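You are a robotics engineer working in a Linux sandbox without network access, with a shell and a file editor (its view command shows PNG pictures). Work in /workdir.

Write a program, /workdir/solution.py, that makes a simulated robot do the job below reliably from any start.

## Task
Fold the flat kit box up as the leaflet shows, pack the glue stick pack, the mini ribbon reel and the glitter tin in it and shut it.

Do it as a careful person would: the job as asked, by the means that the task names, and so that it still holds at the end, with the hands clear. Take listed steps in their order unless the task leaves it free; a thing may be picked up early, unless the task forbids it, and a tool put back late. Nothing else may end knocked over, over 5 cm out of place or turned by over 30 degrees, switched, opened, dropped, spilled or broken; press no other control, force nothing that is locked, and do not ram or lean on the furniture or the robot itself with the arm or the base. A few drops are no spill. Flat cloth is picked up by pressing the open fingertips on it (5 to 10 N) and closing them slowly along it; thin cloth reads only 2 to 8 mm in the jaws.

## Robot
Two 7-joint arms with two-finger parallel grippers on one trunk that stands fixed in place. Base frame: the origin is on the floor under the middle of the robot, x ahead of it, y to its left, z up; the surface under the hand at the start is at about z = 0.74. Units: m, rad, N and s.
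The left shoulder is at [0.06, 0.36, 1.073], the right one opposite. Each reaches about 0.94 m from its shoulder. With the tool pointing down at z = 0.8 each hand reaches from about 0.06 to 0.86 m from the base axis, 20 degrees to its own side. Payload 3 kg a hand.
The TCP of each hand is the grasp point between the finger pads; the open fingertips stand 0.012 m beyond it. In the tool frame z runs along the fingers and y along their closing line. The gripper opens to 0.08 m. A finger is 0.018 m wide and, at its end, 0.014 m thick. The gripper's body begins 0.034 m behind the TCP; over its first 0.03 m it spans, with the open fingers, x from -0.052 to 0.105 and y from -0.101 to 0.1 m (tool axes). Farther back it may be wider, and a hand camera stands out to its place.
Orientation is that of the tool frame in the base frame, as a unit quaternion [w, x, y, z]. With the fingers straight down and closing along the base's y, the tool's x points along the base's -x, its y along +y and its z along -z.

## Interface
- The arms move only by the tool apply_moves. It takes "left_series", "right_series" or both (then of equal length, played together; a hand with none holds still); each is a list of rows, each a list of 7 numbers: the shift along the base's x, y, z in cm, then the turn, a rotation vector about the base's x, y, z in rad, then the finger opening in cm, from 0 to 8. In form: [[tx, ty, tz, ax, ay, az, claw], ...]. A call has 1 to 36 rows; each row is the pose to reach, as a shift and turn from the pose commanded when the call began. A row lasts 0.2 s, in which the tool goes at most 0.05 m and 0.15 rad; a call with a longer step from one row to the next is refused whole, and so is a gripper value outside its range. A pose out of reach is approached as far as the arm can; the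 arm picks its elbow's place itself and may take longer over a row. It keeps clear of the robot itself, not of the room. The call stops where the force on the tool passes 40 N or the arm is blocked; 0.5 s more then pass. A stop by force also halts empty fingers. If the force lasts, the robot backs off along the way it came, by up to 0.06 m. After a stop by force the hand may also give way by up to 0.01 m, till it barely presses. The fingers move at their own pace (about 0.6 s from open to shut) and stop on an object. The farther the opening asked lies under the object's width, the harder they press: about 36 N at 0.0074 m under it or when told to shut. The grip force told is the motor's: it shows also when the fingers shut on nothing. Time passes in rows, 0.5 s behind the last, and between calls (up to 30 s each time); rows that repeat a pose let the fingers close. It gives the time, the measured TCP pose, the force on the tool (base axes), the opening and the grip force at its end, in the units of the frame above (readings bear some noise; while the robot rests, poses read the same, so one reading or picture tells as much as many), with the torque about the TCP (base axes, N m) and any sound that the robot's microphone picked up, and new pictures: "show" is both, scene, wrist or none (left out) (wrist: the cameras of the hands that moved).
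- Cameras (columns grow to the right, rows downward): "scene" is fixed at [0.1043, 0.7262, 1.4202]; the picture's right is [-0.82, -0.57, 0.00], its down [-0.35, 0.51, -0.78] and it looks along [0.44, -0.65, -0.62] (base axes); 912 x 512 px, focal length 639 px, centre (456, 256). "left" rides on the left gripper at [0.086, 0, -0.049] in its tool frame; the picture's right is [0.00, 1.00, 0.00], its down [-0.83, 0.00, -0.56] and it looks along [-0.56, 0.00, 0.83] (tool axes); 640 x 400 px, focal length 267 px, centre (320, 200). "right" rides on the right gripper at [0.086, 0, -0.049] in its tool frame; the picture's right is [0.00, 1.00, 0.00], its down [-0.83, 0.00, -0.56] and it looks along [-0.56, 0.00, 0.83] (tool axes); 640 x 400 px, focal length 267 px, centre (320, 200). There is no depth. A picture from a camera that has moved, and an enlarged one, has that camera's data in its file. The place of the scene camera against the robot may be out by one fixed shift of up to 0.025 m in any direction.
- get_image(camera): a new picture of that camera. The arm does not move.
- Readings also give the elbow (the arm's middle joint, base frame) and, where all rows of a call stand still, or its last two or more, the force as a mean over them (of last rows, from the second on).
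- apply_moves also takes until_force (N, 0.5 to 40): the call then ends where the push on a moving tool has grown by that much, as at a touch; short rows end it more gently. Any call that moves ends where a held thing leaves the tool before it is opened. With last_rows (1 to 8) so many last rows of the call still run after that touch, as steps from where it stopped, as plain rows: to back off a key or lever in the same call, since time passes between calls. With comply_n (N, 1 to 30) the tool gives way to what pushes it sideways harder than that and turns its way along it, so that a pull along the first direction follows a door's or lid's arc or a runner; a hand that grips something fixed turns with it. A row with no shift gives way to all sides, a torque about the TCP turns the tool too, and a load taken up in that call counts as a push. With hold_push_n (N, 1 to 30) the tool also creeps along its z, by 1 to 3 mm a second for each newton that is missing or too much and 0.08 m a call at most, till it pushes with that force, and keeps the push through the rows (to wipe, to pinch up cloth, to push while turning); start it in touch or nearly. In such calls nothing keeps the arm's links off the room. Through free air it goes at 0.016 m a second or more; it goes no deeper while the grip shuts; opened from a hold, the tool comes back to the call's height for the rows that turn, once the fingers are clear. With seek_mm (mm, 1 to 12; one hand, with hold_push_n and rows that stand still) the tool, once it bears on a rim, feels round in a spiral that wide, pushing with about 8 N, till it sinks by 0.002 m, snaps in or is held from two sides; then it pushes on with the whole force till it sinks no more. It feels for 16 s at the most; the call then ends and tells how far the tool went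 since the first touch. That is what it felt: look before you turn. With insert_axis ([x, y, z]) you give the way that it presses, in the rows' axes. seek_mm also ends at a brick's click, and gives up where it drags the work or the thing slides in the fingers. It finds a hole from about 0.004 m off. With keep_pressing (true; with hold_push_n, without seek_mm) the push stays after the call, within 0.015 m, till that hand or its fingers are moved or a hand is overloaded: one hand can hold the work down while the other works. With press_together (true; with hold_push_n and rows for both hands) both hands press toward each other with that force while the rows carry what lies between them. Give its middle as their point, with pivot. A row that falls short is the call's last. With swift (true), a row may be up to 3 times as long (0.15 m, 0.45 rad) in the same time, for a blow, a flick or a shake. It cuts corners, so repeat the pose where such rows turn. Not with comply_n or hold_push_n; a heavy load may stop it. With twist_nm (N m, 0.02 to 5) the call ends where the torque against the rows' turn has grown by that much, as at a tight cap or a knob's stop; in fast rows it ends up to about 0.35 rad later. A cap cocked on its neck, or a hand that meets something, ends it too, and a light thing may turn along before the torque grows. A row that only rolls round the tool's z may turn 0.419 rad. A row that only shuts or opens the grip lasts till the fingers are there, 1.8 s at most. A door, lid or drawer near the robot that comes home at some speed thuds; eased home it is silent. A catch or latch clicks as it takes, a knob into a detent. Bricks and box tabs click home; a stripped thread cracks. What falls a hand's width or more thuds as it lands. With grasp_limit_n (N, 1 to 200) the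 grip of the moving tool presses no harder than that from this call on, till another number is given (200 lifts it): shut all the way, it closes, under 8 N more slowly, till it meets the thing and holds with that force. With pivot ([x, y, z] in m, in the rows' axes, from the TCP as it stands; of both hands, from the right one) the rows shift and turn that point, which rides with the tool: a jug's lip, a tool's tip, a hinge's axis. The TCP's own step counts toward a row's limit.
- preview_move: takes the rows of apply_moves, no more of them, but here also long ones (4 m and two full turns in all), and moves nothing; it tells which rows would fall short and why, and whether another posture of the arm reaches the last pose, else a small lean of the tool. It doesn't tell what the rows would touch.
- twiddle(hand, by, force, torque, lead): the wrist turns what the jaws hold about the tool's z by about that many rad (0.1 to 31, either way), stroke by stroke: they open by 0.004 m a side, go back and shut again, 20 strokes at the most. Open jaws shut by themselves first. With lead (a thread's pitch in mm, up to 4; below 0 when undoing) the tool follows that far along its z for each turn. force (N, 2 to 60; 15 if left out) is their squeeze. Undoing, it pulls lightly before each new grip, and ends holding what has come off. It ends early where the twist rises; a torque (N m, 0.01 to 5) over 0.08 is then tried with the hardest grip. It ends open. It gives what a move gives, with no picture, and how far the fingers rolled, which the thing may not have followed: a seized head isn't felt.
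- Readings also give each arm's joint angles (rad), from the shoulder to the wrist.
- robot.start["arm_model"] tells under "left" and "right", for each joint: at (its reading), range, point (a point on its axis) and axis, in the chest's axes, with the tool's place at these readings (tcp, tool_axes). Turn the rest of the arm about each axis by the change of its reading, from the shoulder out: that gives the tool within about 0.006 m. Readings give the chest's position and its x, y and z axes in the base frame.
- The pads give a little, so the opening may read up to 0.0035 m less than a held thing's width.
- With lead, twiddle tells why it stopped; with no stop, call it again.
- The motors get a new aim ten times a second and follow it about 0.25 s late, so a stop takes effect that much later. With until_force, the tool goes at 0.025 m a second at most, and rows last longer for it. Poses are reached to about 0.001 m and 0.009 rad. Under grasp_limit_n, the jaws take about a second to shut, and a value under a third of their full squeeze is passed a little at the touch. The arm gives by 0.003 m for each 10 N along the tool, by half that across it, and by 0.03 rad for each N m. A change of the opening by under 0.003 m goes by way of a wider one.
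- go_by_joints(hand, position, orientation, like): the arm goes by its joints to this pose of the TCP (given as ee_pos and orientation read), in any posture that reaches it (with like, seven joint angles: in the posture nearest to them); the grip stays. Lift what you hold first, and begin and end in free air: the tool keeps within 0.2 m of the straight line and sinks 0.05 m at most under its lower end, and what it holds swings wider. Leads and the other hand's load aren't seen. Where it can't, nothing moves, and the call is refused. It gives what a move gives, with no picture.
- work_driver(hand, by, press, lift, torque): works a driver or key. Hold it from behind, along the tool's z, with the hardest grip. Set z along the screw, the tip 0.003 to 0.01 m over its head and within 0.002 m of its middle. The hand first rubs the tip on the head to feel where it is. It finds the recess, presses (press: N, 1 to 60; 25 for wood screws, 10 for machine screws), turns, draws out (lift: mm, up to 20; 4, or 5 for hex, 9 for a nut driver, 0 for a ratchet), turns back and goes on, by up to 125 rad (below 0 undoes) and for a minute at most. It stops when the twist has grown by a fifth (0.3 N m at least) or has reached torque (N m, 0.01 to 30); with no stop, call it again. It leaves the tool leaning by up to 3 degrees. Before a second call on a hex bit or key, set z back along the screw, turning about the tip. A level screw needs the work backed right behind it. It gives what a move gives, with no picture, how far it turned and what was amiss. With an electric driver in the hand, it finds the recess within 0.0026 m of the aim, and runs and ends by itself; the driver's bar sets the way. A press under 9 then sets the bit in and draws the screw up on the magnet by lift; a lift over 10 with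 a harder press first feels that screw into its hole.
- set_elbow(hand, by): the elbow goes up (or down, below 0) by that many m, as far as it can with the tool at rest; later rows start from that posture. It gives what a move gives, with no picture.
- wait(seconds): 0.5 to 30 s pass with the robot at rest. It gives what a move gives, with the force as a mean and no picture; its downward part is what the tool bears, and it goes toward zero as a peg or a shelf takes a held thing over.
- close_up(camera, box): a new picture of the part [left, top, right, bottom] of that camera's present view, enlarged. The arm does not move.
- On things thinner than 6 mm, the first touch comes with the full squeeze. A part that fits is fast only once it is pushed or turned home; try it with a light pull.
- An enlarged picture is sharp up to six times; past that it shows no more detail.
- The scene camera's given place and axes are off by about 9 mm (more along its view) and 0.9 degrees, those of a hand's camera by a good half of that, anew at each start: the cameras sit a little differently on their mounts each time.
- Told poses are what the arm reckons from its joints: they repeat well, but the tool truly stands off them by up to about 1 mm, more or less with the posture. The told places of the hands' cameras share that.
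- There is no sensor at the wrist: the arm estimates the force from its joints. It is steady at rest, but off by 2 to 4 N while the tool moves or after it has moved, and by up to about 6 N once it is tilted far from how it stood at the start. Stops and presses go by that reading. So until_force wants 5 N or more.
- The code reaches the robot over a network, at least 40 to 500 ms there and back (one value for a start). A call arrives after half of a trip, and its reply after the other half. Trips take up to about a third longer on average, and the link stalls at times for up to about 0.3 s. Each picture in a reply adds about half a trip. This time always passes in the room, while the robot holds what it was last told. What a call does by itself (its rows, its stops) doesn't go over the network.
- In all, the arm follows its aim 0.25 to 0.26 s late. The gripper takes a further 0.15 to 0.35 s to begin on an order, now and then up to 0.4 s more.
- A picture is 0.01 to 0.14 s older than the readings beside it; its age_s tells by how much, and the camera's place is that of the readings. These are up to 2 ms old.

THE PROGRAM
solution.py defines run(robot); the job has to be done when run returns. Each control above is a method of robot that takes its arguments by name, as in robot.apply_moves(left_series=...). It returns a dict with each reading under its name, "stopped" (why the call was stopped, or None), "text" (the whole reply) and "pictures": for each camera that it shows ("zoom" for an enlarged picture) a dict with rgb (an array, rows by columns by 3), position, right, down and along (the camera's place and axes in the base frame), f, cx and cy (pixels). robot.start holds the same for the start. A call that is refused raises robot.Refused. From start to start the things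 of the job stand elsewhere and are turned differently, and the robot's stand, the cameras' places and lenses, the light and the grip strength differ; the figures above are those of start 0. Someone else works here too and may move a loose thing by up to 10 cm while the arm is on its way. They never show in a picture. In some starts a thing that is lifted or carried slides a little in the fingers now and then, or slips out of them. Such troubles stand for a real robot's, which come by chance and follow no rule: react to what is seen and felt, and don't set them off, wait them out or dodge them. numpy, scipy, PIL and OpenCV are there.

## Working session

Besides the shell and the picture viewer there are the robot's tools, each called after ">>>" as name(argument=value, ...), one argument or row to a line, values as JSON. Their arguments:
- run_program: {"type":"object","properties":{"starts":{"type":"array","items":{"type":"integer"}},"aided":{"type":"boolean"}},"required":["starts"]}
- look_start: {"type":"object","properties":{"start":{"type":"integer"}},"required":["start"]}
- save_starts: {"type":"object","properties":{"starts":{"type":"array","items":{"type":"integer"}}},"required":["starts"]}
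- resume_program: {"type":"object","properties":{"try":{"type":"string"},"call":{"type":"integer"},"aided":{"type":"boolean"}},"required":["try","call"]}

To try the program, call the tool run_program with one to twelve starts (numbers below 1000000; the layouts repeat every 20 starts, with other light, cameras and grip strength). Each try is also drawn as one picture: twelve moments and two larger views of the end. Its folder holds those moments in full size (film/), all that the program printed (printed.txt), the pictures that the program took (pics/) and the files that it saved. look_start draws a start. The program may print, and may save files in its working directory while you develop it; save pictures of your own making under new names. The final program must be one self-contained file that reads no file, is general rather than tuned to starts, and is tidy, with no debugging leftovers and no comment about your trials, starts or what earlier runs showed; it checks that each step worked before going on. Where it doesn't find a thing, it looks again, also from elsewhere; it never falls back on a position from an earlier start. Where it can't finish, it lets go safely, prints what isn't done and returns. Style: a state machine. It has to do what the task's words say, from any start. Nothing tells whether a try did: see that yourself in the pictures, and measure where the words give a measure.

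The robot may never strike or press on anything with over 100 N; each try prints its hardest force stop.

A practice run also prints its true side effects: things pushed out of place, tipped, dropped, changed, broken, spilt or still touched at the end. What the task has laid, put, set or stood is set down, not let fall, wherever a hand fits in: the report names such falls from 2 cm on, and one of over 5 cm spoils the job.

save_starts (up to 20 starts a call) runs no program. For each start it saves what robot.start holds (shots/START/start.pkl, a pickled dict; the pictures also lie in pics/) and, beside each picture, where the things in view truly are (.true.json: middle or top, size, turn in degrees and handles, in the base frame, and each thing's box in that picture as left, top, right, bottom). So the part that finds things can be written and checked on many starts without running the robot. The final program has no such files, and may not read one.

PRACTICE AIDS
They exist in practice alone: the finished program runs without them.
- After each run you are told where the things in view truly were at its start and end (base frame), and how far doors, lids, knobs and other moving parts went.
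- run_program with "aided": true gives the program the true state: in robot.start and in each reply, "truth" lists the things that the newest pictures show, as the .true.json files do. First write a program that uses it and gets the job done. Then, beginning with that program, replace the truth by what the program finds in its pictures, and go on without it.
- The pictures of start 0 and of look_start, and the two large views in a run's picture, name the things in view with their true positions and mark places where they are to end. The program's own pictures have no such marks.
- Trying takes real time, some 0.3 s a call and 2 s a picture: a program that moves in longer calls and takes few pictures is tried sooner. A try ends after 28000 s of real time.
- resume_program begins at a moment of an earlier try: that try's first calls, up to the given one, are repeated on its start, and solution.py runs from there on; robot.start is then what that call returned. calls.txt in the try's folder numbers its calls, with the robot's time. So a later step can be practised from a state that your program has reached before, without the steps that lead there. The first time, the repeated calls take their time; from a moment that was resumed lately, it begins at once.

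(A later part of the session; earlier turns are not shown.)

```bash
cd /workdir; ls; ls prog dev; wc prog/*.py; cat prog/a_core.py
```

```text
__pycache__
dev
pics
prog
runs
shots
solution.py
start0
dev:
kin.py
last
layout.py
lg
lib0.py
lib1.py
lib2.py
mk
ortho.py
ov.py
p1.py
p10.py
p11.py
p12.py
p13.py
p14.py
p15.py
p16.py
p17.py
p18.py
p19.py
p2.py
p20.py
p21.py
p22.py
p23.py
p24.py
p25.py
p26.py
p27.py
p3.py
p4.py
p5.py
p6.py
p7.py
p8.py
p9.py
pv
t1.py
t2.py

prog:
a_core.py
b_vision.py
c_job.py
dry.py
  323  1557 13194 prog/a_core.py
   23    87   675 prog/b_vision.py
  535  2561 22826 prog/c_job.py
   49   168  2880 prog/dry.py
  930  4373 39575 total
"""Folds the flat kit box, packs the three things from the tray in it and shuts it.

Lengths are in mm and angles in degrees. The manoeuvres are written in the box's frame: its origin
lies on the table under the middle of the box's floor, y points to the lid and x to the far side.

Folded card springs back by about two fifths, so the sides, the ears and the lid's wings are bent
far past square. The lid's flap is not: its spring against the front wall keeps the lid shut.
"""
import re
from typing import NamedTuple

import cv2
import numpy as np
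from scipy.optimize import least_squares
from scipy.spatial.transform import Rotation

X, Y, Z = np.eye(3)
TABLE_HEIGHT = 740.0
FINGER_REACH = 12.0   # from the TCP to the fingertips
FINGER_EDGE = 8.5     # from a fingertip's middle to its edge on the camera's side
CAMERA_MOUNT = np.array([86.0, 0.0, -49.0])


class Failed(Exception):
    """A step did not have its effect."""


# ---------------------------------------------------------------- geometry

def cos(degrees):
    return np.cos(np.radians(degrees))


def sin(degrees):
    return np.sin(np.radians(degrees))


def unit(vector):
    return np.asarray(vector, float) / np.linalg.norm(vector)


def wrap(degrees, period=360):
    return (degrees + period / 2) % period - period / 2


def heading(degrees):
    return cos(degrees) * X + sin(degrees) * Y


def rotation(axis, degrees):
    return Rotation.from_rotvec(unit(axis) * np.radians(degrees)).as_matrix()


def rotation_vector(matrix):
    return Rotation.from_matrix(matrix).as_rotvec()


class Pose(NamedTuple):
    """The TCP's place, the tool's axes and the jaws' opening; None leaves one as it is."""
    p: np.ndarray = None
    R: np.ndarray = None
    w: float = None

    def shifted(self, by):
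        return self._replace(p=self.p + by)

    def turned(self, pivot, axis, degrees):
        R = rotation(axis, degrees)
        return Pose(pivot + R @ (self.p - pivot), R @ self.R, self.w)

    def opened(self, w):
        return self._replace(w=max(w, 0.0))

    @property
    def tip(self):
        return self.p + FINGER_REACH * self.R[:, 2]


STAY = Pose()


class Frame:
    """A frame that lies flat on the table."""

    def __init__(self, x, y, yaw, z=TABLE_HEIGHT):
        self.origin, self.yaw, self.R = np.array([x, y, z], float), yaw, rotation(Z, yaw)

    def placed(self, x, y, yaw):
        return Frame(x, y, yaw, self.origin[2])

    def to_base(self, points):
        return np.asarray(points) @ self.R.T + self.origin

    def to_local(self, points):
        return (np.asarray(points) - self.origin) @ self.R

    def pose_to_base(self, pose):
        return Pose(None if pose.p is None else self.to_base(pose.p),
                    None if pose.R is None else self.R @ pose.R, pose.w)

    def pose_to_local(self, pose):
        return Pose(self.to_local(pose.p), self.R.T @ pose.R, pose.w)


def tool(camera, lean=0, toward=X, tilt=0):
    """Fingers down with the camera on the given side; the wrist leans that way, then tilts."""
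    upright = np.column_stack([camera, np.cross(camera, Z), -Z])
    return rotation(np.cross(Z, toward), tilt) @ rotation(np.cross(Z, camera), lean) @ upright


def tip(point, R, w, edge=0.0, finger=None, back=0.0):
    """The pose that puts the fingertips at a point.

    By default that is the spot midway between them. `finger` picks the inner face of the finger
    on that side, `back` goes from there into the finger and `edge` toward the camera.
    """
    side = 0 if finger is None else np.sign(R[:, 1] @ finger)
    return Pose(np.asarray(point, float) - R @ [edge, side * (w / 2 + back), FINGER_REACH], R, w)


def camera_at(point, camera, lean):
    """The pose that puts the hand's camera at a point, with the fingers wide out of its way."""
    R = tool(camera, lean)
    return Pose(np.asarray(point, float) - R @ CAMERA_MOUNT, R, 80)


def on_panel(hinge, outward, angle, r, out=1.5):
    """A point r from the hinge of a panel raised by the angle; at out=1.5 on its outer face."""
    return (hinge + r * (cos(angle) * outward + sin(angle) * Z)
            + out * (sin(angle) * outward - cos(angle) * Z))


# ---------------------------------------------------------------- the robot

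class Kinematics:
    """Finds an elbow-up posture of one arm, well inside its joints' ranges."""

    def __init__(self, start, hand):
        model = start["arm_model"][hand]
        axes, chest = np.array(start["chest axes"]).T, np.array(start["chest position"])
        self.zero, self.range = np.array(model["at"]), np.array(model["range"])
        self.points = 1000 * (np.array(model["point"]) @ axes.T + chest)
        self.axes = np.array([unit(axes @ axis) for axis in model["axis"]])
        self.tcp = 1000 * (axes @ model["tcp"] + chest)
        self.tool_axes = axes @ np.array(model["tool_axes"]).T
        self.side = 1 if hand == "left" else -1

    def forward(self, joints):
        """The TCP, the tool's axes and how far the elbow is swung out from straight up (rad)."""
        R, shift, points = np.eye(3), np.zeros(3), []
        turns = Rotation.from_rotvec(self.axes * (joints - self.zero)[:, None]).as_matrix()
        for turn, point in zip(turns, self.points):
            points.append(R @ point + shift)
            shift, R = shift + R @ (point - turn @ point), R @ turn
        reach, elbow = unit(points[4] - points[0]), points[3] - points[0]
        up = unit(Z - reach * reach[2])
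        swing = np.arctan2(self.side * elbow @ np.cross(up, reach), elbow @ up)
        return R @ self.tcp + shift, R @ self.tool_axes, swing

    def posture(self, pose):
        reach = pose.p - self.points[0]
        bearing = np.arctan2(reach[1], reach[0])
        roll = self.side * (np.arctan2(-pose.R[0, 1], pose.R[1, 1]) - bearing)
        middle = self.range[6].mean()
        low, high = self.range[:, 0] + 0.15, self.range[:, 1] - 0.15
        seed = np.clip([-self.side * bearing, 0.4, 0, 2.1, 0, 0.7, middle + wrap(roll - middle, 2 * np.pi)],
                       low + 0.01, high - 0.01)

        def misfit(joints):
            p, R, swing = self.forward(joints)
            return np.r_[(p - pose.p) / 10, 20 * rotation_vector(R @ pose.R.T),
                         0.5 * (swing - 0.17), 0.03 * (joints - seed)]

        return least_squares(misfit, seed, bounds=(low, high), max_nfev=60).x


class Rig:
    """Both arms, the newest readings and the frame in which poses are given."""

    def __init__(self, robot):
        self.robot, self.reply, self.frame = robot, robot.start, Frame(0, 0, 0)
        self.left, self.right = Arm(self, "left"), Arm(self, "right")
        self.clicks = 0

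    def call(self, control, **arguments):
        try:
            self.reply = getattr(self.robot, control)(**arguments)
        except self.robot.Refused as refusal:
            raise Failed(f"the robot refused a move ({refusal})")
        self.clicks += sum(line.count("click") for line in re.findall(r"heard:.*", self.reply["text"]))

    def rows(self, paths, step):
        """Cuts paths of equally many poses into rows short enough for the robot."""
        rows = {arm: [arm.target] for arm in paths}
        for poses in zip(*paths.values()):
            legs, count = [], 1
            for arm, pose in zip(paths, poses):
                a = rows[arm][-1]
                b = Pose(*(old if new is None else new
                           for old, new in zip(a, self.frame.pose_to_base(pose))))
                turn = rotation_vector(b.R @ a.R.T)
                length = max(np.linalg.norm(b.p - a.p) / step, np.linalg.norm(turn) / 0.12)
                count = max(count, int(np.ceil(length - 1e-6)))
                legs.append((arm, a, b, turn))
            for arm, a, b, turn in legs:
                rows[arm] += [Pose(a.p + k * (b.p - a.p), Rotation.from_rotvec(k * turn).as_matrix() @ a.R,
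                                   a.w + k * (b.w - a.w)) for k in np.arange(1, count + 1) / count]
        return {arm: series[1:] for arm, series in rows.items()}

    def follow(self, paths, step=40, carrying=False, **options):
        """Moves one or both arms along their paths; tells whether a touch asked for ended that."""
        rows = self.rows(paths, step)
        total, done = min(map(len, rows.values())), 0
        for _ in range(total + 10):
            if done == total:
                return False
            part = {arm: series[done:done + 36] for arm, series in rows.items()}
            self.call("apply_moves", **{arm.name + "_series": arm.series(part[arm]) for arm in part}, **options)
            stopped, text = self.reply["stopped"], self.reply["text"]
            short = max(map(float, re.findall(r"short by ([\d.]+) m", text)), default=0) > 0.003
            for arm in part:
                arm.target = part[arm][-1]
                if stopped or "out of reach" in text or "hold_push_n" in options:
                    arm.settle()
            if stopped and "left the tool" in stopped and not carrying:
                # Card that slides off a pad counts as a lost load, though it is meant to.
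                done += int(re.search(r"in row (\d+)", text).group(1)) - 1
            elif stopped and "until_force" in options:
                return True
            elif stopped or short:
                raise Failed(f"a move was cut short ({stopped or 'out of reach'})")
            else:
                done = min(total, done + 36)
        raise Failed("a move was interrupted again and again")


class Arm:
    """One arm with its gripper and its camera."""

    def __init__(self, rig, name):
        self.rig, self.name = rig, name
        self.kinematics = Kinematics(rig.robot.start, name)
        self.target = self.measured   # the commanded pose, in the base frame
        self.job = None               # what the hand keeps holding between steps
        self.mount = np.zeros(6)      # how far the camera sits off its told place

    def reading(self, key):
        return np.array(self.rig.reply[f"{self.name}_{key}"], float)

    @property
    def measured(self):
        R = Rotation.from_quat(np.roll(self.reading("orientation"), -1)).as_matrix()
        return Pose(1000 * self.reading("ee_pos"), R, self.width)

    @property
    def aim(self):
        return self.rig.frame.pose_to_local(self.target)

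    @property
    def width(self):
        return 1000 * float(self.reading("gripper_width"))

    @property
    def force(self):
        return self.reading("contact_force") @ self.rig.frame.R

    def settle(self):
        """Takes the measured pose for the commanded one, as the robot does after a stop."""
        self.target = self.measured._replace(w=self.target.w)

    def series(self, rows):
        return [[*map(float, (row.p - self.target.p) / 10), *map(float, rotation_vector(row.R @ self.target.R.T)),
                 float(np.clip(row.w / 10, 0, 8))] for row in rows]

    def follow(self, *poses, step=40, **options):
        return self.rig.follow({self: poses}, step, **options)

    def fly(self, pose):
        """Goes through free air to a pose, into a posture that suits what follows."""
        goal = self.rig.frame.pose_to_base(pose)
        self.rig.call("go_by_joints", hand=self.name, position=(goal.p / 1000).tolist(),
                      orientation=np.roll(Rotation.from_matrix(goal.R).as_quat(), 1).tolist(),
                      like=self.kinematics.posture(goal).tolist())
        self.job = None
        if self.rig.reply["stopped"]:
            self.settle()
            raise Failed(f"the {self.name} arm was stopped on its way ({self.rig.reply['stopped']})")
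        self.target = goal._replace(w=self.target.w)
        if abs(pose.w - self.target.w) > 0.5:
            self.follow(Pose(w=pose.w))

    def rise(self, height):
        self.follow(self.aim.shifted(height * Z))

    def touch(self, direction, reach):
        """Creeps on until the hand meets something, and tells whether it did."""
        return self.follow(self.aim.shifted(reach * direction), step=2, until_force=6)

    def push(self, direction, newtons, *poses, step=40, **options):
        """Follows the poses while pushing that way."""
        self.follow(*poses, step=step, hold_push_n=newtons,
                    insert_axis=(self.rig.frame.R @ direction).tolist(), **options)

    def press(self, newtons):
        """Bears down, and goes on doing so until this hand is moved."""
        self.push(-Z, newtons, *[STAY] * 6, keep_pressing=True)

    def ease(self, height):
        """Ends a press. The commanded pose has sunk under the real one, so it is read anew."""
        self.follow(self.aim.shifted(height * Z), STAY)
        self.settle()

    def press_on(self, pose, newtons):
        """Comes down on something that is expected at the pose, and holds it down."""
        self.fly(pose.shifted(max(60, 110 - pose.tip[2]) * Z))
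        self.follow(pose.shifted(6 * Z))
        if not self.touch(-Z, 12):
            raise Failed("there was nothing to hold down")
        self.press(newtons)

    def look(self):
        self.rig.call("get_image", camera=self.name)
        return View(self.rig.reply["pictures"][self.name], self)
```

```bash
cd /workdir; cat prog/b_vision.py; cat prog/c_job.py
```

```text
# ---------------------------------------------------------------- the box's model

WORK_Y = 290
PANELS = dict.fromkeys(("near side", "far side", "near back ear", "far back ear", "near front ear", "far front ear",
 "front wall", "wall top", "inner wall", "back wall", "lid", "flap", "near wing", "far wing"))


class Thing(NamedTuple):
    width: float
    spot: tuple
    camera: tuple


THINGS = {"mini ribbon reel": Thing(52, (38, -24), (-1, -1, 0)),
          "glitter tin": Thing(46, (40, 31), (-1, -1, 0)),
          "glue stick pack": Thing(34, (-30, 5), (0, -1, 0))}


class View:
    def __init__(self, picture, arm):
        self.picture, self.arm = picture, arm


# ---------------------------------------------------------------- the job

NEAR, FAR = -1, 1
FRONT, BACK = -1, 1
FRONT_HINGE = np.array([0, -81.5, 1.5])
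BACK_HINGE = np.array([0, 81.5, 1.5])
WALL, LID, WING, FLAP = 45.0, 152.5, 38.0, 37.0

LID_VIEW = camera_at((0, 230, 250), Y, -12)
FRONT_VIEW = camera_at((0, -240, 200), -Y, 8)
TOP_VIEW = camera_at((0, -60, 270), -Y, -15)
LEFT_ASIDE = camera_at((0, 420, 330), Y, 0)
RIGHT_ASIDE = camera_at((-20, -300, 260), -Y, 0)


def side_hinge(side, y):
    return np.array([86.5 * side, y, 1.5])


def on_lid(back, lid, r, out=1.5):
    return on_panel(on_panel(BACK_HINGE, Y, back, WALL, 0), Y, back + lid, r, out)


def astride(edge_of, outward, angle, slant, R, depth=16, gap=0, w=None, edge=0):
    """Fingers on both sides of a panel's free edge, slanting to it; at 90 degrees they pinch it."""
    tilt = slant - angle
    w = w or (3 + depth * cos(slant)) / sin(slant)
    point = on_panel(edge_of, outward, 90 - tilt, -depth, gap)
    return tip(point, rotation(np.cross(Z, outward), tilt) @ R, w, edge, outward).opened(w - 3)


class Job:
    """The state machine: each state does one step, checks it and names the next state."""

    def __init__(self, robot):
        self.rig = Rig(robot)
        self.left, self.right = self.rig.left, self.rig.right
        self.angles = dict.fromkeys(PANELS, 0.0)
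        self.table_edge = self.work_x = None
        self.grip = None
        self.unpacked = list(THINGS)

    def run(self):
        state, failures = "survey", {}
        while state != "done":
            try:
                state = getattr(self, state)()
            except Failed as failure:
                print(f"{state}: {failure}")
                failures[state] = failures.get(state, 0) + 1
                self.let_go()
                if failures[state] >= 1:
                    return

    def let_go(self):
        for arm in (self.left, self.right):
            arm.settle()
            arm.job = None

    # ---- ways to hold the box

    def hold_floor(self, x, y, lean, w):
        if self.left.job != "floor":
            self.left.press_on(tip((x, y, 3), tool(Y, lean), w, FINGER_EDGE), 20)
            self.left.job = "floor"

    def leave(self, arm):
        """Lifts a hand off what it holds down."""
        arm.follow(arm.aim.shifted(100 * Z))
        arm.job = None

    def pinch_near_side(self):
        if self.right.job == "side":
            return
        R, point = tool(-Y, 20), on_panel(side_hinge(NEAR, -30), -X, 90, 28, 0)
        outside = tip(point, R, 80, FINGER_EDGE, -X)
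        if self.right.job != "at side":
            self.right.fly(outside.shifted([-22, 0, 90]))
            self.right.follow(outside.shifted(-22 * X))
        self.right.follow(outside, tip(point, R, 20, FINGER_EDGE, -X), tip(point, R, 0, FINGER_EDGE),
                          STAY, STAY, step=10)
        if not 1 < self.right.width < 5:
            raise Failed("the near side is not between the fingers")
        self.right.job, self.grip = "side", self.right.target

    def pinch_front_wall(self):
        if self.right.job == "front wall":
            return
        pose = tip((0, -78, 20), tool(-X), 30)
        self.right.fly(pose.shifted(100 * Z))
        self.right.follow(pose, Pose(w=0), STAY, STAY)
        if not 7 < self.right.width < 12:
            raise Failed("the doubled front wall is not between the fingers")
        self.right.job, self.grip = "front wall", self.right.target

    def unpinch(self):
        self.right.follow(Pose(w=32), STAY)
        self.leave(self.right)

    @property
    def held(self):
        """The pose in which the right hand has pinched the box."""
        return self.rig.frame.pose_to_local(self.grip)

    def slide_to(self, x, y):
        """Draws the pinched box over the table to stand square at that place."""
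        held = self.held
        self.rig.frame = self.rig.frame.placed(x, y, 0)
        self.right.follow(held, STAY, step=15)
        self.grip = self.right.target

    # ---- getting ready

    def survey(self):
        self.rig.frame = self.rig.frame.placed(0, 0, 0)
        self.right.fly(camera_at((360, -300, 450), -X, -15))
        self.left.fly(camera_at((360, 200, 470), -X, -18))
        self.find_blank()
        self.work_x = max(445, self.table_edge + 110)
        return "square_up"

    def square_up(self):
        """Slides the flat blank under the fingertips to where both hands can work on it."""
        frame = self.rig.frame
        goal = np.array([max(self.work_x, self.table_edge + 165), WORK_Y])
        turn = np.clip(wrap(frame.yaw), -60, 60)
        self.left.press_on(tip((0, 0, 3), rotation(Z, -turn / 2) @ tool(Y), 80), 8)
        aim, path = self.left.aim, []
        for k in np.linspace(0, 1, 13)[1:]:
            x, y = frame.origin[:2] + k * (goal - frame.origin[:2])
            self.rig.frame = frame.placed(x, y, frame.yaw - k * turn)
            path.append(self.rig.frame.pose_to_base(aim))
        self.left.push(-Z, 8, *map(self.rig.frame.pose_to_local, path), STAY, step=12)
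        self.leave(self.left)
        return "calibrate"

    def calibrate(self):
        views = []
        for arm, poses, aside in (
                (self.left, (camera_at((-60, 70, 340), -X, -22), camera_at((0, 170, 330), Y, -15)), LEFT_ASIDE),
                (self.right, (camera_at((-150, -90, 280), -X, -5), camera_at((-20, -170, 280), -Y, -3)), RIGHT_ASIDE)):
            for pose in poses:
                arm.fly(pose)
                views.append(arm.look())
            arm.fly(aside)
        self.fit_cameras(views)
        return "near_side"

    # ---- the sides

    def pry_side(self, arm, side, y, newtons):
        """Rubs a fingertip up the edge of a flat side until the crease gives."""
        outward = side * X

        def at(r, z):
            return tip(side_hinge(side, y) + r * outward + (z - 1.5) * Z, tool(-X), 40, 9 * side)

        arm.fly(at(52, 110))
        for _ in range(4):
            arm.follow(at(52, 5))
            arm.touch(-Z, 10)
            arm.touch(-outward, 24)
            arc = [arm.aim.shifted(WALL * ((cos(a) - 1) * outward + sin(a) * Z)) for a in np.arange(3, 41, 3.5)]
            arm.push(-outward, newtons, *[STAY] * 8, *arc)
            carried = arm.force @ outward > 6
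            arm.follow(arm.aim.shifted((0 if carried else 5) * Z), at(57, 30), STAY)
            arm.settle()
            if carried:
                arm.rise(80)
                return
        raise Failed("the side's edge did not come up")

    def lift_side(self, arm, side, y, camera):
        """Gets a finger under the pried side and stands it up."""
        R = tool(camera, 20, side * X, 2.7)

        def at(r, z):
            return tip((side * (86.5 + r), y, z), R, 80, FINGER_EDGE, side * X)

        arm.fly(at(53, 110))
        arm.follow(at(53, 4))
        arm.follow(at(41, 4), *[at(WALL * cos(a) + 1.5 * sin(a) - np.interp(a, (15, 30, 50, 70), (7, 6, 4, 2)),
                                   max(4, WALL * sin(a) - 5))
                                for a in (15, 20, 30, 40, 50, 60, 70, 80, 88, 95)], step=8)

    def overfold_side(self, arm, side, y, camera):
        R = tool(camera, 20, side * X, 2.7)

        def at(angle, r):
            return tip(on_panel(side_hinge(side, y), side * X, angle, r), R, 80, FINGER_EDGE, side * X)

        arm.follow(*[at(a, np.interp(a, (95, 120), (38, 33))) for a in (*range(100, 161, 10), 166)], STAY, step=4)
        arm.follow(*[at(a, 33) for a in (135, 120, 105, 90, 75)], step=8)

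    def near_side(self):
        self.hold_floor(42, 20, 30, 60)
        self.pry_side(self.right, NEAR, -35, 15)
        self.locate(self.right, FRONT_VIEW)
        self.lift_side(self.right, NEAR, -30, -Y)
        self.overfold_side(self.right, NEAR, -30, -Y)
        self.right.job = "at side"
        self.pinch_near_side()
        self.angles["near side"] = 90
        self.leave(self.left)
        return "far_side"

    def far_side(self):
        self.locate(self.left, LID_VIEW)
        self.pinch_near_side()
        self.slide_to(self.work_x, WORK_Y)

        def lean_near_side(*angles):
            self.right.follow(*[self.held.turned(side_hinge(NEAR, 0), Y, a) for a in angles], STAY)

        lean_near_side(10, 20, 28, 33)
        self.locate(self.left, LID_VIEW)
        self.pry_side(self.left, FAR, 30, 18)
        self.locate(self.left, LID_VIEW)
        self.lift_side(self.left, FAR, 25, Y)
        lean_near_side(28, 20, 10, 0)
        self.overfold_side(self.left, FAR, 25, Y)
        self.leave(self.left)
        self.angles["far side"] = 84
        return "back_ears"

    # ---- the ears

    def fold_ear(self, arm, side, end, side_angle):
        """One finger sweeps the ear round and presses it flat, while the other backs the side."""
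        R = tool(end * Y, 20)
        hinge = np.array([side * (86.5 + 28 * cos(side_angle)), end * 74.5, 20])

        def at(angle, backing=110):
            point = hinge + [-side * (35 * sin(angle) - 12 * cos(angle)), end * (35 * cos(angle) + 12 * sin(angle)), 0]
            return tip(point, R, max(4, backing - side * point[0] - 7), 0, -side * X, 7)

        arm.fly(at(-18).shifted([15 * -side, 0, 80]))
        arm.follow(at(-18).shifted(40 * Z), at(-18))
        arm.follow(*[at(a) for a in (0, 20, 40, 60, 80, 95)], at(105, 98), at(112, 90), at(125, 90), at(140, 90),
                   step=7)
        arm.follow(tip((side * 81, end * 43.5, 20), R, 14), STAY, STAY, step=4)
        arm.follow(at(140, 90), at(125, 90), at(112, 90), at(95, 92), STAY, at(95, 92).shifted(70 * Z), step=10)

    def back_ears(self):
        self.locate(self.left, LID_VIEW)
        self.pinch_near_side()
        self.fold_ear(self.left, FAR, BACK, 84)
        self.locate(self.left, LID_VIEW)
        self.fold_ear(self.left, NEAR, BACK, 90)
        self.angles.update({"near back ear": 90, "far back ear": 90})
        self.unpinch()
        return "front_ears"

    def front_ears(self):
        self.right.fly(RIGHT_ASIDE)
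        self.locate(self.left, LID_VIEW)
        self.hold_floor(0, 28, 4, 80)
        self.fold_ear(self.right, FAR, FRONT, 84)
        self.locate(self.right, FRONT_VIEW)
        self.fold_ear(self.right, NEAR, FRONT, 82)
        self.angles.update({"near front ear": 90, "far front ear": 90})
        return "front_wall"

    # ---- the doubled front wall

    def front_wall(self):
        """Rubs the long front panel off the table and stands it up against the ears."""
        arm = self.right
        self.locate(arm, FRONT_VIEW)
        self.hold_floor(0, 28, 4, 80)

        def at(r, z, lean=0):
            return tip((0, -81.5 - r, z), tool(-Y, lean), 30, -9)

        arm.fly(at(104.5, 110))
        arm.follow(at(104.5, 5))
        arm.touch(-Z, 10)
        arm.touch(Y, 24)
        arm.push(Y, 14, *[STAY] * 6,
                 *[arm.aim.shifted([0, z * z / 130, z]) for z in (1, 2, 3, 4, 5, 7, 9, 11, 13, 15)])
        arm.follow(at(88, 21), at(83, 27), at(77, 32), at(72, 36), step=3)
        arm.follow(at(99.5, 35), at(104.5, 5))
        arm.settle()
        arm.follow(at(100.5, 3), at(89, 7), at(80, 18, 4), at(71, 27, 10),
                   *[at(75 * cos(a), 75 * sin(a), min(22, a / 2)) for a in range(30, 111, 10)], step=6)
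        arm.follow(at(-10, 85, 22), at(30, 90, 22), at(50, 130, 20))
        self.angles.update({"front wall": 45, "wall top": 5, "inner wall": 22})
        self.leave(self.left)
        return "inner_wall"

    def hold_back_ears(self):
        """Bears down on both back ears, which draws the sides upright."""
        def at(z, w):
            return tip((0, 78.5, z), tool(Y, 22), w, 2)

        self.left.fly(at(130, 80))
        self.left.follow(at(56, 80))
        if not self.left.touch(-Z, 14):
            raise Failed("the back ears are not under the fingers")
        z = self.left.aim.tip[2]
        self.left.follow(*[pose for k in np.linspace(0, 1, 5)
                           for pose in (at(z - 2 + k * (38.5 - z), 80 - 22 * k), STAY)])
        self.left.press(14)

    def inner_wall(self):
        """Rolls the front wall over the ears and pinches its inner half down."""
        arm = self.right
        arm.fly(RIGHT_ASIDE)
        self.locate(self.left, LID_VIEW)
        self.hold_back_ears()

        def behind(r, z):
            return tip((0, -81.5 - r, z), tool(-X, 0, -Y, 20), 50, 0, Y, 12)

        def around(angle, r, tilt, w=None, lean=0):
            y, z = -75 + r * cos(angle) + 1.5 * sin(angle), 49 - r * sin(angle) + 1.5 * cos(angle)
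            w = w or (y + 83.3) / cos(tilt)
            return tip((0, -83.3 + w * cos(tilt), z), tool(-X, lean, -Y, tilt), w, 0, Y)

        arm.fly(behind(70, 130))
        arm.follow(behind(72, 56))
        arm.follow(*[behind(78 * cos(a), 78 * sin(a)) for a in range(50, 111, 10)], behind(-44, 66),
                   around(-5, 39, 20), around(20, 37, 20), around(40, 35, 15), around(55, 33.5, 10),
                   around(68, 32.5, 5), around(79, 31.5, 2), around(90, 31, 0, 7), STAY, STAY, step=4)
        if not 7 < arm.width < 12:
            raise Failed("the inner wall did not come down")
        arm.follow(around(90, 31, 0, 10), STAY, around(90, 31, 0, 10, -18), step=4)
        for r in range(36, 45, 2):
            arm.follow(around(90, r, 0, 10, -18), STAY, step=2)
            if arm.force[2] > 26:
                break
        arm.follow(around(90, 31, 0, 10, -18), Pose(w=60), STAY)
        arm.rise(80)
        return "lock_tabs"

    def lock_tabs(self):
        arm, on_top = self.right, tip((0, -76, 51), tool(-X), 0)
        arm.follow(on_top.shifted(40 * Z), STAY, STAY, on_top.shifted(6 * Z))
        arm.touch(-Z, 15)
        for newtons in (12, 18, 24, 29):
            arm.press(newtons)
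        self.leave(arm)
        self.leave(self.left)
        self.angles.update(dict.fromkeys(("near side", "far side", "front wall", "wall top", "inner wall"), 90))
        return "back_wall"

    # ---- the back wall and the lid's flap and wings

    def raise_lid(self, length):
        """Tips the box to get a finger under the flat lid's end, and stands the back wall up."""
        def at(back, lean, lid=0, beyond=0):
            slope = max(back + lid, 90 - lean)
            point = on_panel(on_lid(back, lid, length + beyond), Y, slope, -20, 0)
            return tip(point, tool(Y, lean), 30, -FINGER_EDGE)

        self.left.fly(tip((0, length + 170, 130), tool(Y, 30), 30, -FINGER_EDGE))
        self.right.follow(self.held.turned(-83 * Y, X, 7), STAY, step=10)
        self.left.follow(at(8, 35, beyond=40), at(8, 35, beyond=3), at(12, 35), step=20)
        self.right.follow(self.held, step=10)
        self.left.follow(at(15, 38), at(20, 42), at(25, 45), *[at(a, 45) for a in range(30, 91, 10)],
                         at(90, 45, 10), at(90, 45, 20), STAY,
                         at(90, 45, 10), *[at(a, 45) for a in range(90, 49, -10)], at(45, 45, beyond=40), step=20)

    def back_wall(self):
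        self.right.fly(RIGHT_ASIDE)
        self.locate(self.left, LID_VIEW)
        self.left.fly(LEFT_ASIDE)
        self.pinch_front_wall()
        self.slide_to(self.work_x, 705 - self.work_x)
        self.locate(self.left, LID_VIEW)
        self.raise_lid(LID + FLAP)
        self.angles.update({"back wall": 48, "lid": 4})
        return "flap"

    def flap(self):
        """Hooks the flap, pinches it and folds it square while taking the lid down to the table."""
        arm = self.left

        def at(back, angle, slant=90, **spread):
            edge = on_panel(on_lid(0, 0, LID, 0), Y, angle, FLAP)
            return astride(edge, Y, angle, slant, tool(-X), **spread).turned(BACK_HINGE, X, back)

        arm.fly(at(64, 0, 48, depth=8, gap=24, w=50))
        arm.follow(*[at(a, 0, 48, depth=8, gap=24, w=50) for a in (55, 45, 35, 25)],
                   at(25, 0, 48, gap=6, w=35), at(25, 0, 48), STAY, step=20)
        arm.follow(*[at(25, a, 48 + a) for a in range(7, 43, 7)], STAY, STAY, step=8)
        if not 1 < arm.width < 5:
            raise Failed("the flap is not between the fingers")
        arm.follow(*[at(25 * (95 - a) / 53, a) for a in range(50, 96, 9)], STAY, step=12)
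        arm.follow(at(0, 80), at(1, 70), at(1, 70, gap=15, w=45), STAY, step=10)
        arm.rise(90)
        self.angles.update({"back wall": 1, "lid": 1, "flap": 48})
        return "near_wing"

    def fold_wing(self, side, pivot):
        """Rolls the box to bring a wing off the table, folds it up in a pinch and presses it flat."""
        arm, outward = self.left, side * X
        self.locate(arm, LID_VIEW)
        self.pinch_front_wall()

        def rolled(pose, roll):
            return pose.turned(-pivot * outward, Y, -side * roll)

        def at(roll, angle, slant=90, **spread):
            edge = on_panel(np.array([82 * side, 230, 1.5]), outward, angle, WING)
            return rolled(astride(edge, outward, angle, slant, tool(Y, 10), edge=4, **spread), roll)

        def over(x, z, w=40, y=220, lean=0):
            return tip((side * (82 + x), y, z), tool(Y, lean), w, 0, outward)

        arm.fly(at(38, 0, 48, depth=-40, gap=6, w=60))
        self.right.follow(*[rolled(self.held, roll) for roll in np.linspace(0, 38, 5)], STAY)
        arm.follow(at(38, 0, 48, gap=6, w=60), at(38, 0, 48, gap=2, w=35), at(38, 0, 48), STAY, step=20)
        arm.follow(*[at(38, a, 48 + a) for a in range(7, 43, 7)], STAY, STAY, step=8)
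        if not 1 < arm.width < 5:
            raise Failed("the wing is not between the fingers")
        angles = (50, 60, 70, 80, 90, 100, 108)
        self.rig.follow({arm: [at(max(0, 80 - a), a) for a in angles],
                         self.right: [rolled(self.held, max(0, 80 - a)) for a in angles]}, step=12)
        arm.follow(at(0, 95), at(0, 80), over(14, 25, 45, 226, 10), over(32, 31, 60, 226, 10), over(32, 35, 60),
                   step=10)
        self.right.press(28)
        arm.follow(over(0, 35, 60), over(-10, 33), over(-18, 27), over(-24, 19), over(-28, 11), over(-30, 4), STAY,
                   step=4)
        arm.follow(over(-31, 15), over(-26, 26), over(-15, 36), over(0, 42), over(10, 45), over(10, 100), step=10)
        self.right.ease(16)
        self.right.follow(self.held, STAY)

    def near_wing(self):
        self.fold_wing(NEAR, 120)
        self.angles["near wing"] = 91
        return "far_wing"

    def far_wing(self):
        self.fold_wing(FAR, 88)
        self.angles["far wing"] = 91
        return "open_lid"

    def open_lid(self):
        self.locate(self.left, LID_VIEW)
        self.pinch_front_wall()
        self.raise_lid(LID)
        self.angles.update({"back wall": 40, "lid": 6})
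        self.left.fly(LEFT_ASIDE)
        self.unpinch()
        return "pack"

    # ---- packing

    def pack(self):
        arm, name = self.right, self.unpacked[0]
        thing = THINGS[name]
        self.locate(arm, TOP_VIEW)
        place, camera = self.find_thing(name)
        grasp = tip((*place, 8), tool(camera), thing.width + 18)
        arm.fly(grasp.shifted(90 * Z))
        arm.follow(grasp.shifted(22 * Z))
        arm.follow(grasp, step=5, until_force=8)
        arm.follow(Pose(w=thing.width - 7), STAY, STAY)
        if abs(arm.width - thing.width) > 5:
            raise Failed(f"the {name} is not between the fingers")
        R, w = tool(unit(thing.camera)), arm.aim.w
        x, y = thing.spot
        arm.follow(arm.aim.shifted(26 * Z), tip((x, -170, 34), R, w), tip((x, -150, 63), R, w),
                   tip((x, y, 63), R, w), tip((x, y, 18), R, w), step=20, carrying=True)
        arm.follow(tip((x, y, 4), R, w), step=2, until_force=6, carrying=True)
        arm.follow(arm.aim.shifted(Z).opened(thing.width + 7), STAY, STAY)
        self.leave(arm)
        self.unpacked.remove(name)
        return "pack" if self.unpacked else "crease_lid"

    # ---- shutting

    def crease_lid(self):
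        """Bends the lid's own crease, so that the lid comes to stand steeply over the box."""
        self.locate(self.right, TOP_VIEW)
        self.pinch_front_wall()
        self.unpinch()
        self.right.press_on(tip((0, -78, 48), tool(-Y, 49), 70, FINGER_EDGE), 12)

        def under_end(back, beyond=0):
            return tip(on_panel(on_lid(back, 0, LID + beyond), Y, max(back, 45), -20, 0), tool(Y, 45), 30, -FINGER_EDGE)

        def on_back(back, lid, clear=0):
            return tip(on_lid(back, lid, LID - 20, 1.5 + clear), tool(Y, 45), 30, -FINGER_EDGE)

        self.left.fly(under_end(28, 45))
        self.left.follow(under_end(28), under_end(35), under_end(45), *[on_back(a, 5) for a in range(50, 91, 10)],
                         *[on_back(90, a) for a in (15, 24, 32, 40, 48)], STAY, on_back(90, 40), on_back(75, 32),
                         on_back(60, 28), on_back(45, 24), on_back(30, 20, 10), step=20)
        return "shut"

    def shut(self):
        """The left fingers hold the back wall up and the lid down; the right ones tuck the flap in."""
        def behind(back, lid, tilt, r=93, clear=0):
            return tip(on_lid(back, lid, r, 1.5 + clear), tool(-X, 0, Y, tilt), 80, 0, -Y, 13)

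        def clamp(slope, clear=0):
            return tip((0, 83.5 + clear, 40), tool(-X, 0, Y, slope + 5), 80, 0, Y)

        def tucker(point):
            return tip(point, tool(-Y, 30), 70, -FINGER_EDGE)

        def on_flap(slope, angle, clear=0):
            return tucker(on_panel(on_lid(90, 90 - slope, LID, 0), Y, 180 - slope + angle, 23, 1.5 + clear))

        self.left.fly(behind(40, 22, 48, 100, 50))
        self.left.follow(behind(40, 22, 48), behind(55, 25, 50), behind(70, 30, 50), behind(85, 38, 50), step=20)
        self.left.follow(clamp(42, 1), step=15)
        self.right.follow(self.right.aim.shifted(9 * Z), self.right.aim.shifted([0, -70, 12]))
        self.right.settle()
        self.left.follow(clamp(35), clamp(27), STAY, step=15)
        self.right.follow(tucker((0, -150, 75)), tucker((0, -135, 135)), on_flap(27, 45, 12), step=20)
        tuck = ((25, 65), (23, 85), (20, 100), (17, 108), (17, 108), (14, 109))
        self.rig.follow({self.right: [on_flap(*stage) for stage in tuck],
                         self.left: [clamp(slope) for slope, _ in tuck]}, step=4)
        self.left.follow(clamp(11), clamp(9), STAY, step=3)
        self.right.follow(tucker((0, -90, 66)), tucker((0, -140, 100)), step=10)
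        self.left.follow(clamp(6), clamp(3), clamp(1), STAY, step=3)
        self.left.follow(clamp(2, 5), clamp(6, 8))
        self.leave(self.left)
        self.angles.update({"back wall": 87, "lid": 93, "flap": 86})
        return "inspect"

    def inspect(self):
        self.left.fly(LEFT_ASIDE)
        self.locate(self.right, TOP_VIEW)
        self.right.fly(RIGHT_ASIDE)
        return "done"


def run(robot):
    Job(robot).run()
```

```bash
cd /workdir; cat dev/lib1.py | head -150; cat dev/lg dev/pv dev/last dev/mk; cat prog/dry.py; ls runs | tail -3; ls runs/$(ls runs | tail -1)
```

```text
TZ=.74
PIV={'left side':(-86.5,0),'right side':(86.5,0),'front wall':(0,-81.5),'back wall':(0,81.5)}
def tmap(tr): return {t['name'].replace('flat kit box','').strip():t for t in tr}
class Box:
    def __init__(s,tr): s.update(tr)
    def update(s,tr):
        T=tmap(tr)
        if '' not in T: print('box not seen'); return
        c=np.array(T['']['centre']); yaw=np.radians(T['']['yaw'])
        A=[(0,0)];Bp=[c[:2]]
        for n,q in PIV.items():
            if n in T: A.append(q); Bp.append(T[n]['pivot'][:2])
        for n,q in {'lid':(0,126.5),'lid flap':(0,279),'wall top':(0,-126.5),'inner wall':(0,-133.5)}.items():
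            par={'lid':['back wall'],'lid flap':['back wall','lid'],'wall top':['front wall'],'inner wall':['front wall','wall top']}[n]
            if n in T and all(k in T and abs(T[k]['now'])<1 for k in par): A.append(q); Bp.append(T[n]['pivot'][:2])
        A=np.array(A)/1000;Bp=np.array(Bp)
        if len(A)>2:
            a=A-A.mean(0);b=Bp-Bp.mean(0); y2=np.arctan2((a[:,0]*b[:,1]-a[:,1]*b[:,0]).sum(),(a*b).sum())
            yaw=np.clip(y2,yaw-.0087,yaw+.0087)
        s.yaw=yaw; s.R=rot([0,0,1],np.degrees(yaw)); s.c=np.r_[Bp.mean(0)-s.R[:2,:2]@A.mean(0),TZ]
    def P(s,x,y,z): return s.c+s.R@np.array([x,y,z])/1000
    def inv(s,p): return s.R.T@(np.asarray(p)-s.c)*1000
    def pose(s,pt,Rb,tip=(0,0,12),w=None):
        R=s.R@Rb; return (s.P(*pt)-R@np.array(tip)/1000,R,None if w is None else w/1000)
SH={'left side':'L','right side':'R','left front ear':'lf','right front ear':'rf','left back ear':'lb','right back ear':'rb','front wall':'F','wall top':'T','inner wall':'I','back wall':'B','lid':'Lid','left lid wing':'lw','right lid wing':'rw','lid flap':'fl'}
def state(g,tag='',cams=('scene',),name=None):
    T={}
    for c in cams:
        g.pic(c,name); T.update(tmap(g.truth))
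    g.T=T
    b=T.get('',{})
    print('##',CALL[0],tag,'t%s'%b.get('tilt'),' '.join(f"{v}={T[k]['now']:.0f}" for k,v in SH.items() if k in T))
    return T
def Rx(d): return rot([1,0,0],d)
def Ry(d): return rot([0,1,0],d)
def Rz(d): return rot([0,0,1],d)
def cs(d): return np.cos(np.radians(d)),np.sin(np.radians(d))
_log=open('log.txt','a')
NC=[0]
def print(*a):
    _log.write(' '.join(str(x) for x in a)+'\n'); _log.flush()
def tipb(g,b,h,tip=(0,0,12)):
    p,R=g.pose(h); return b.inv(p+R@np.array(tip)/1000)
def sh(g,b,h,tag='',tip=(0,0,12)):
    p,R=g.pose(h); print(tag,h[0],np.round(tipb(g,b,h,tip),1),'e',np.round(b.R.T@(p-g.cmd[h][0])*1000,1),'F',np.round(b.R.T@g.F(h),1),'w',round(g.last[h+'_gripper_width']*1000,1),g.last[h+'_grip_force'], *[l for l in g.last['text'].split('\n') if 'sound' in l or 'hear' in l])
def touch(g,b,h,depth=.015,f=6):
    g.go(h,g.cmd[h][0]-[0,0,depth],until_force=f)
def hold(g,b,h,pt,Rb,press=.003,tip=(0,0,12),w=0):
    x,y,z=pt
    g.play({h:[b.pose((x,y,z+15),Rb,tip,w)]}); touch(g,b,h,.025)
    g.go(h,g.cmd[h][0]-[0,0,press]); sh(g,b,h,'hold',tip)
def proj(pic,P):
    d=np.asarray(P,float)-pic['position']; z=d@pic['along']
    return np.stack([pic['cx']+pic['f']*(d@pic['right'])/z,pic['cy']+pic['f']*(d@pic['down'])/z],-1)
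_sheet=[]
def look(g,cam,P,half,tag='',flip=False):
    if cam=='scene': pic=g.pic('scene')
    else:
        p,R=g.pose(cam); pic=dict(position=p+R@CAM,along=R@CALONG,right=R[:,1],down=R@np.cross(CALONG,[0,1,0]),f=267,cx=320,cy=200)
    u=proj(pic,P); k=half*pic['f']/np.linalg.norm(P-pic['position'])
    W,H=2*pic['cx'],2*pic['cy']
    bx=[max(0,u[0]-k),max(0,u[1]-k*H/W),min(W,u[0]+k),min(H,u[1]+k*H/W)]
    im=g.pic(cam,None,[int(v) for v in bx])['rgb']
    im=cv2.resize(im[::-1,::-1].copy() if flip else im,(512,int(512*H/W) if cam=='scene' else 320),interpolation=cv2.INTER_AREA)
    im=np.vstack([im,np.zeros((320-im.shape[0],512,3),np.uint8)]); cv2.putText(im,str(tag),(5,20),0,.6,(255,255,0),2)
    _sheet.append(im); L=_sheet+[im*0]*(-len(_sheet)%3)
    Image.fromarray(np.vstack([np.hstack(L[i:i+3]) for i in range(0,len(L),3)])).save('sheet.png')
    T=tmap(g.truth); g.T=T; b=T.get('',{})
    print('##',CALL[0],tag,'t%s'%b.get('tilt'),' '.join(f"{v}={T[k]['now']:.0f}" for k,v in SH.items() if k in T))
def hold(g,b,h,pt,Rb,f=20,tip=(0,0,12),w=0,n=6):
    x,y,z=pt
    g.play({h:[b.pose((x,y,z+10),Rb,tip,w)]}); touch(g,b,h,.025)
    g.play({h:[(None,)]*n},hold_push_n=f,keep_pressing=True,insert_axis=[0,0,-1]); sh(g,b,h,'hold',tip)
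#!/bin/bash
cd /workdir; cut -c1-${1:-190} $(dev/last)log.txt | grep -v '^fly' | sed -E 's/ (lf|rf|lb|rb|F|T|I|B|Lid|lw|rw|fl)=-?[01]\b//g; s/ (lf|rf|lb|rb)=(89|9[0-3])\b//g; s/ (L|R|F|T|I)=(8[5-9]|9[0-5])\b//g; s/ e \[0. 0. 0.\]//; s/\[ +/[/g; s/ +/ /g' | grep -v "^ *$" | awk '/^##/{printf " %s",$0;next}{printf "\n%s",$0}END{print ""}'; tail -1 $(dev/last)calls.txt; tail -5 $(dev/last)printed.txt | cut -c1-250
#!/usr/bin/env python3
import sys,glob,subprocess
from PIL import Image
d=subprocess.check_output('/workdir/dev/last').decode().strip()
fs=[f for a in sys.argv[1:] for f in sorted(glob.glob(d+'pics/'+a+'*.png'))]
print([f.split('/')[-1] for f in fs])
n=len(fs); c=min(n,3); W=Image.new('RGB',(640*c,400*((n+c-1)//c)))
for k,f in enumerate(fs): W.paste(Image.open(f).resize((640,400)),(640*(k%c),400*(k//c)))
W.save('/workdir/pics/tmp.png')
#!/bin/bash
ls -d /workdir/runs/*/ | sort -V | tail -${1:-1}
#!/bin/sh
cd /workdir; cat dev/lib0.py dev/lib1.py dev/lib2.py dev/kin.py "$@" > solution.py; python3 -m py_compile solution.py
"""offline reach check: python3 prog/dry.py edge WORK_Y LID_Y PACK_Y"""
import sys,pickle
src=''.join(open('/workdir/prog/'+f).read() for f in('a_core.py','b_vision.py','c_job.py'))
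exec(src)
START=pickle.load(open('/workdir/shots/1/start.pkl','rb'))
class Fake:
    Refused=KeyError
    def __init__(s):
        s.start=START; s.r=dict(START); s.r['stopped']=None; s.r['text']=''; s.k={h:Kinematics(START,h) for h in('left','right')}; s.q={}; s.rep={}; s.state=''
        s.P={h:(np.array(START[h+'_ee_pos'])*1000,Rotation.from_quat(np.roll(START[h+'_orientation'],-1)).as_matrix()) for h in s.k}
    def put(s,h,p,R,fly=False,chk=True):
        k=s.k[h]; s.P[h]=(p,R); s.r[h+'_ee_pos']=p/1000; s.r[h+'_orientation']=np.roll(Rotation.from_matrix(R).as_quat(),1)
        if not chk: return
        if fly: q=k.posture(Pose(p,R,0))
        else:
            q0=s.q[h]
            def mis(q):
                a,b,sw=k.forward(q); return np.r_[(a-p)/10,20*rotation_vector(b@R.T),.1*(sw-.17),.05*(q-q0)]
            q=least_squares(mis,q0,bounds=(k.range[:,0]+.05,k.range[:,1]-.05),max_nfev=15).x
        s.q[h]=q; a,b,sw=k.forward(q); e=np.linalg.norm(a-p)+200*np.linalg.norm(rotation_vector(b@R.T))
        m=np.minimum(q-k.range[:,0],k.range[:,1]-q); key=(s.state,h[0]); o=s.rep.get(key,(0,9,0,9))
        s.rep[key]=(max(o[0],e),min(o[1],m.min()),m.argmin()+1 if m.min()<o[1] else o[2],min(o[3],q[3]))
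    def go_by_joints(s,hand,position,orientation,like):
        s.put(hand,np.array(position)*1000,Rotation.from_quat(np.roll(orientation,-1)).as_matrix(),True); return s.r
    def apply_moves(s,**k):
        s.r['stopped']=None
        for h in('left','right'):
            rows=k.get(h+'_series')
            if not rows: continue
            if 'until_force' in k: rows=rows[:max(1,len(rows)//2)]; s.r['stopped']='touch'
            p,R=s.P[h]
            for i,r in enumerate(rows): s.put(h,p+np.array(r[:3])*10,Rotation.from_rotvec(r[3:6]).as_matrix()@R,chk=i%6==5 or i==len(rows)-1)
            w=rows[-1][6]/100
            if h=='right' and s.state=='pack': w+=.006
            s.r[h+'_gripper_width']=max(w,.009 if h=='right' and s.state not in('near_side','far_side') else .0025)
            s.r[h+'_contact_force']=[-9 if h=='right' else 9,0,0]
        return s.r
    def get_image(s,camera): return s.r
class Dry(Job):
    def locate(s,arm,view): arm.fly(view)
    def find_blank(s): s.rig.frame=Frame(EDGE+180,150,0); s.table_edge=EDGE
    def fit_cameras(s,v): pass
    def find_thing(s,n): return s.rig.frame.to_local([550,-200,740])[:2],-X
if __name__=='__main__':
  for a in sys.argv[1:]:
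    EDGE,WORK_Y=map(float,a.split(','))
    f=Fake(); j=Dry(f); st='survey'
    while st!='done': f.state=st; st=getattr(j,st)()
    print(a,' '.join(f'{k[0]}/{k[1]}:e{v[0]:.0f},m{v[1]:.2f}@{v[2]},el{v[3]:.2f}' for k,v in f.rep.items() if v[0]>1 or v[1]<.14 or v[3]<.75))
061_start1
062_start1
063_start1
calls.txt
film
film.png
log.txt
pics
printed.txt
sheet.png
solution.py
```

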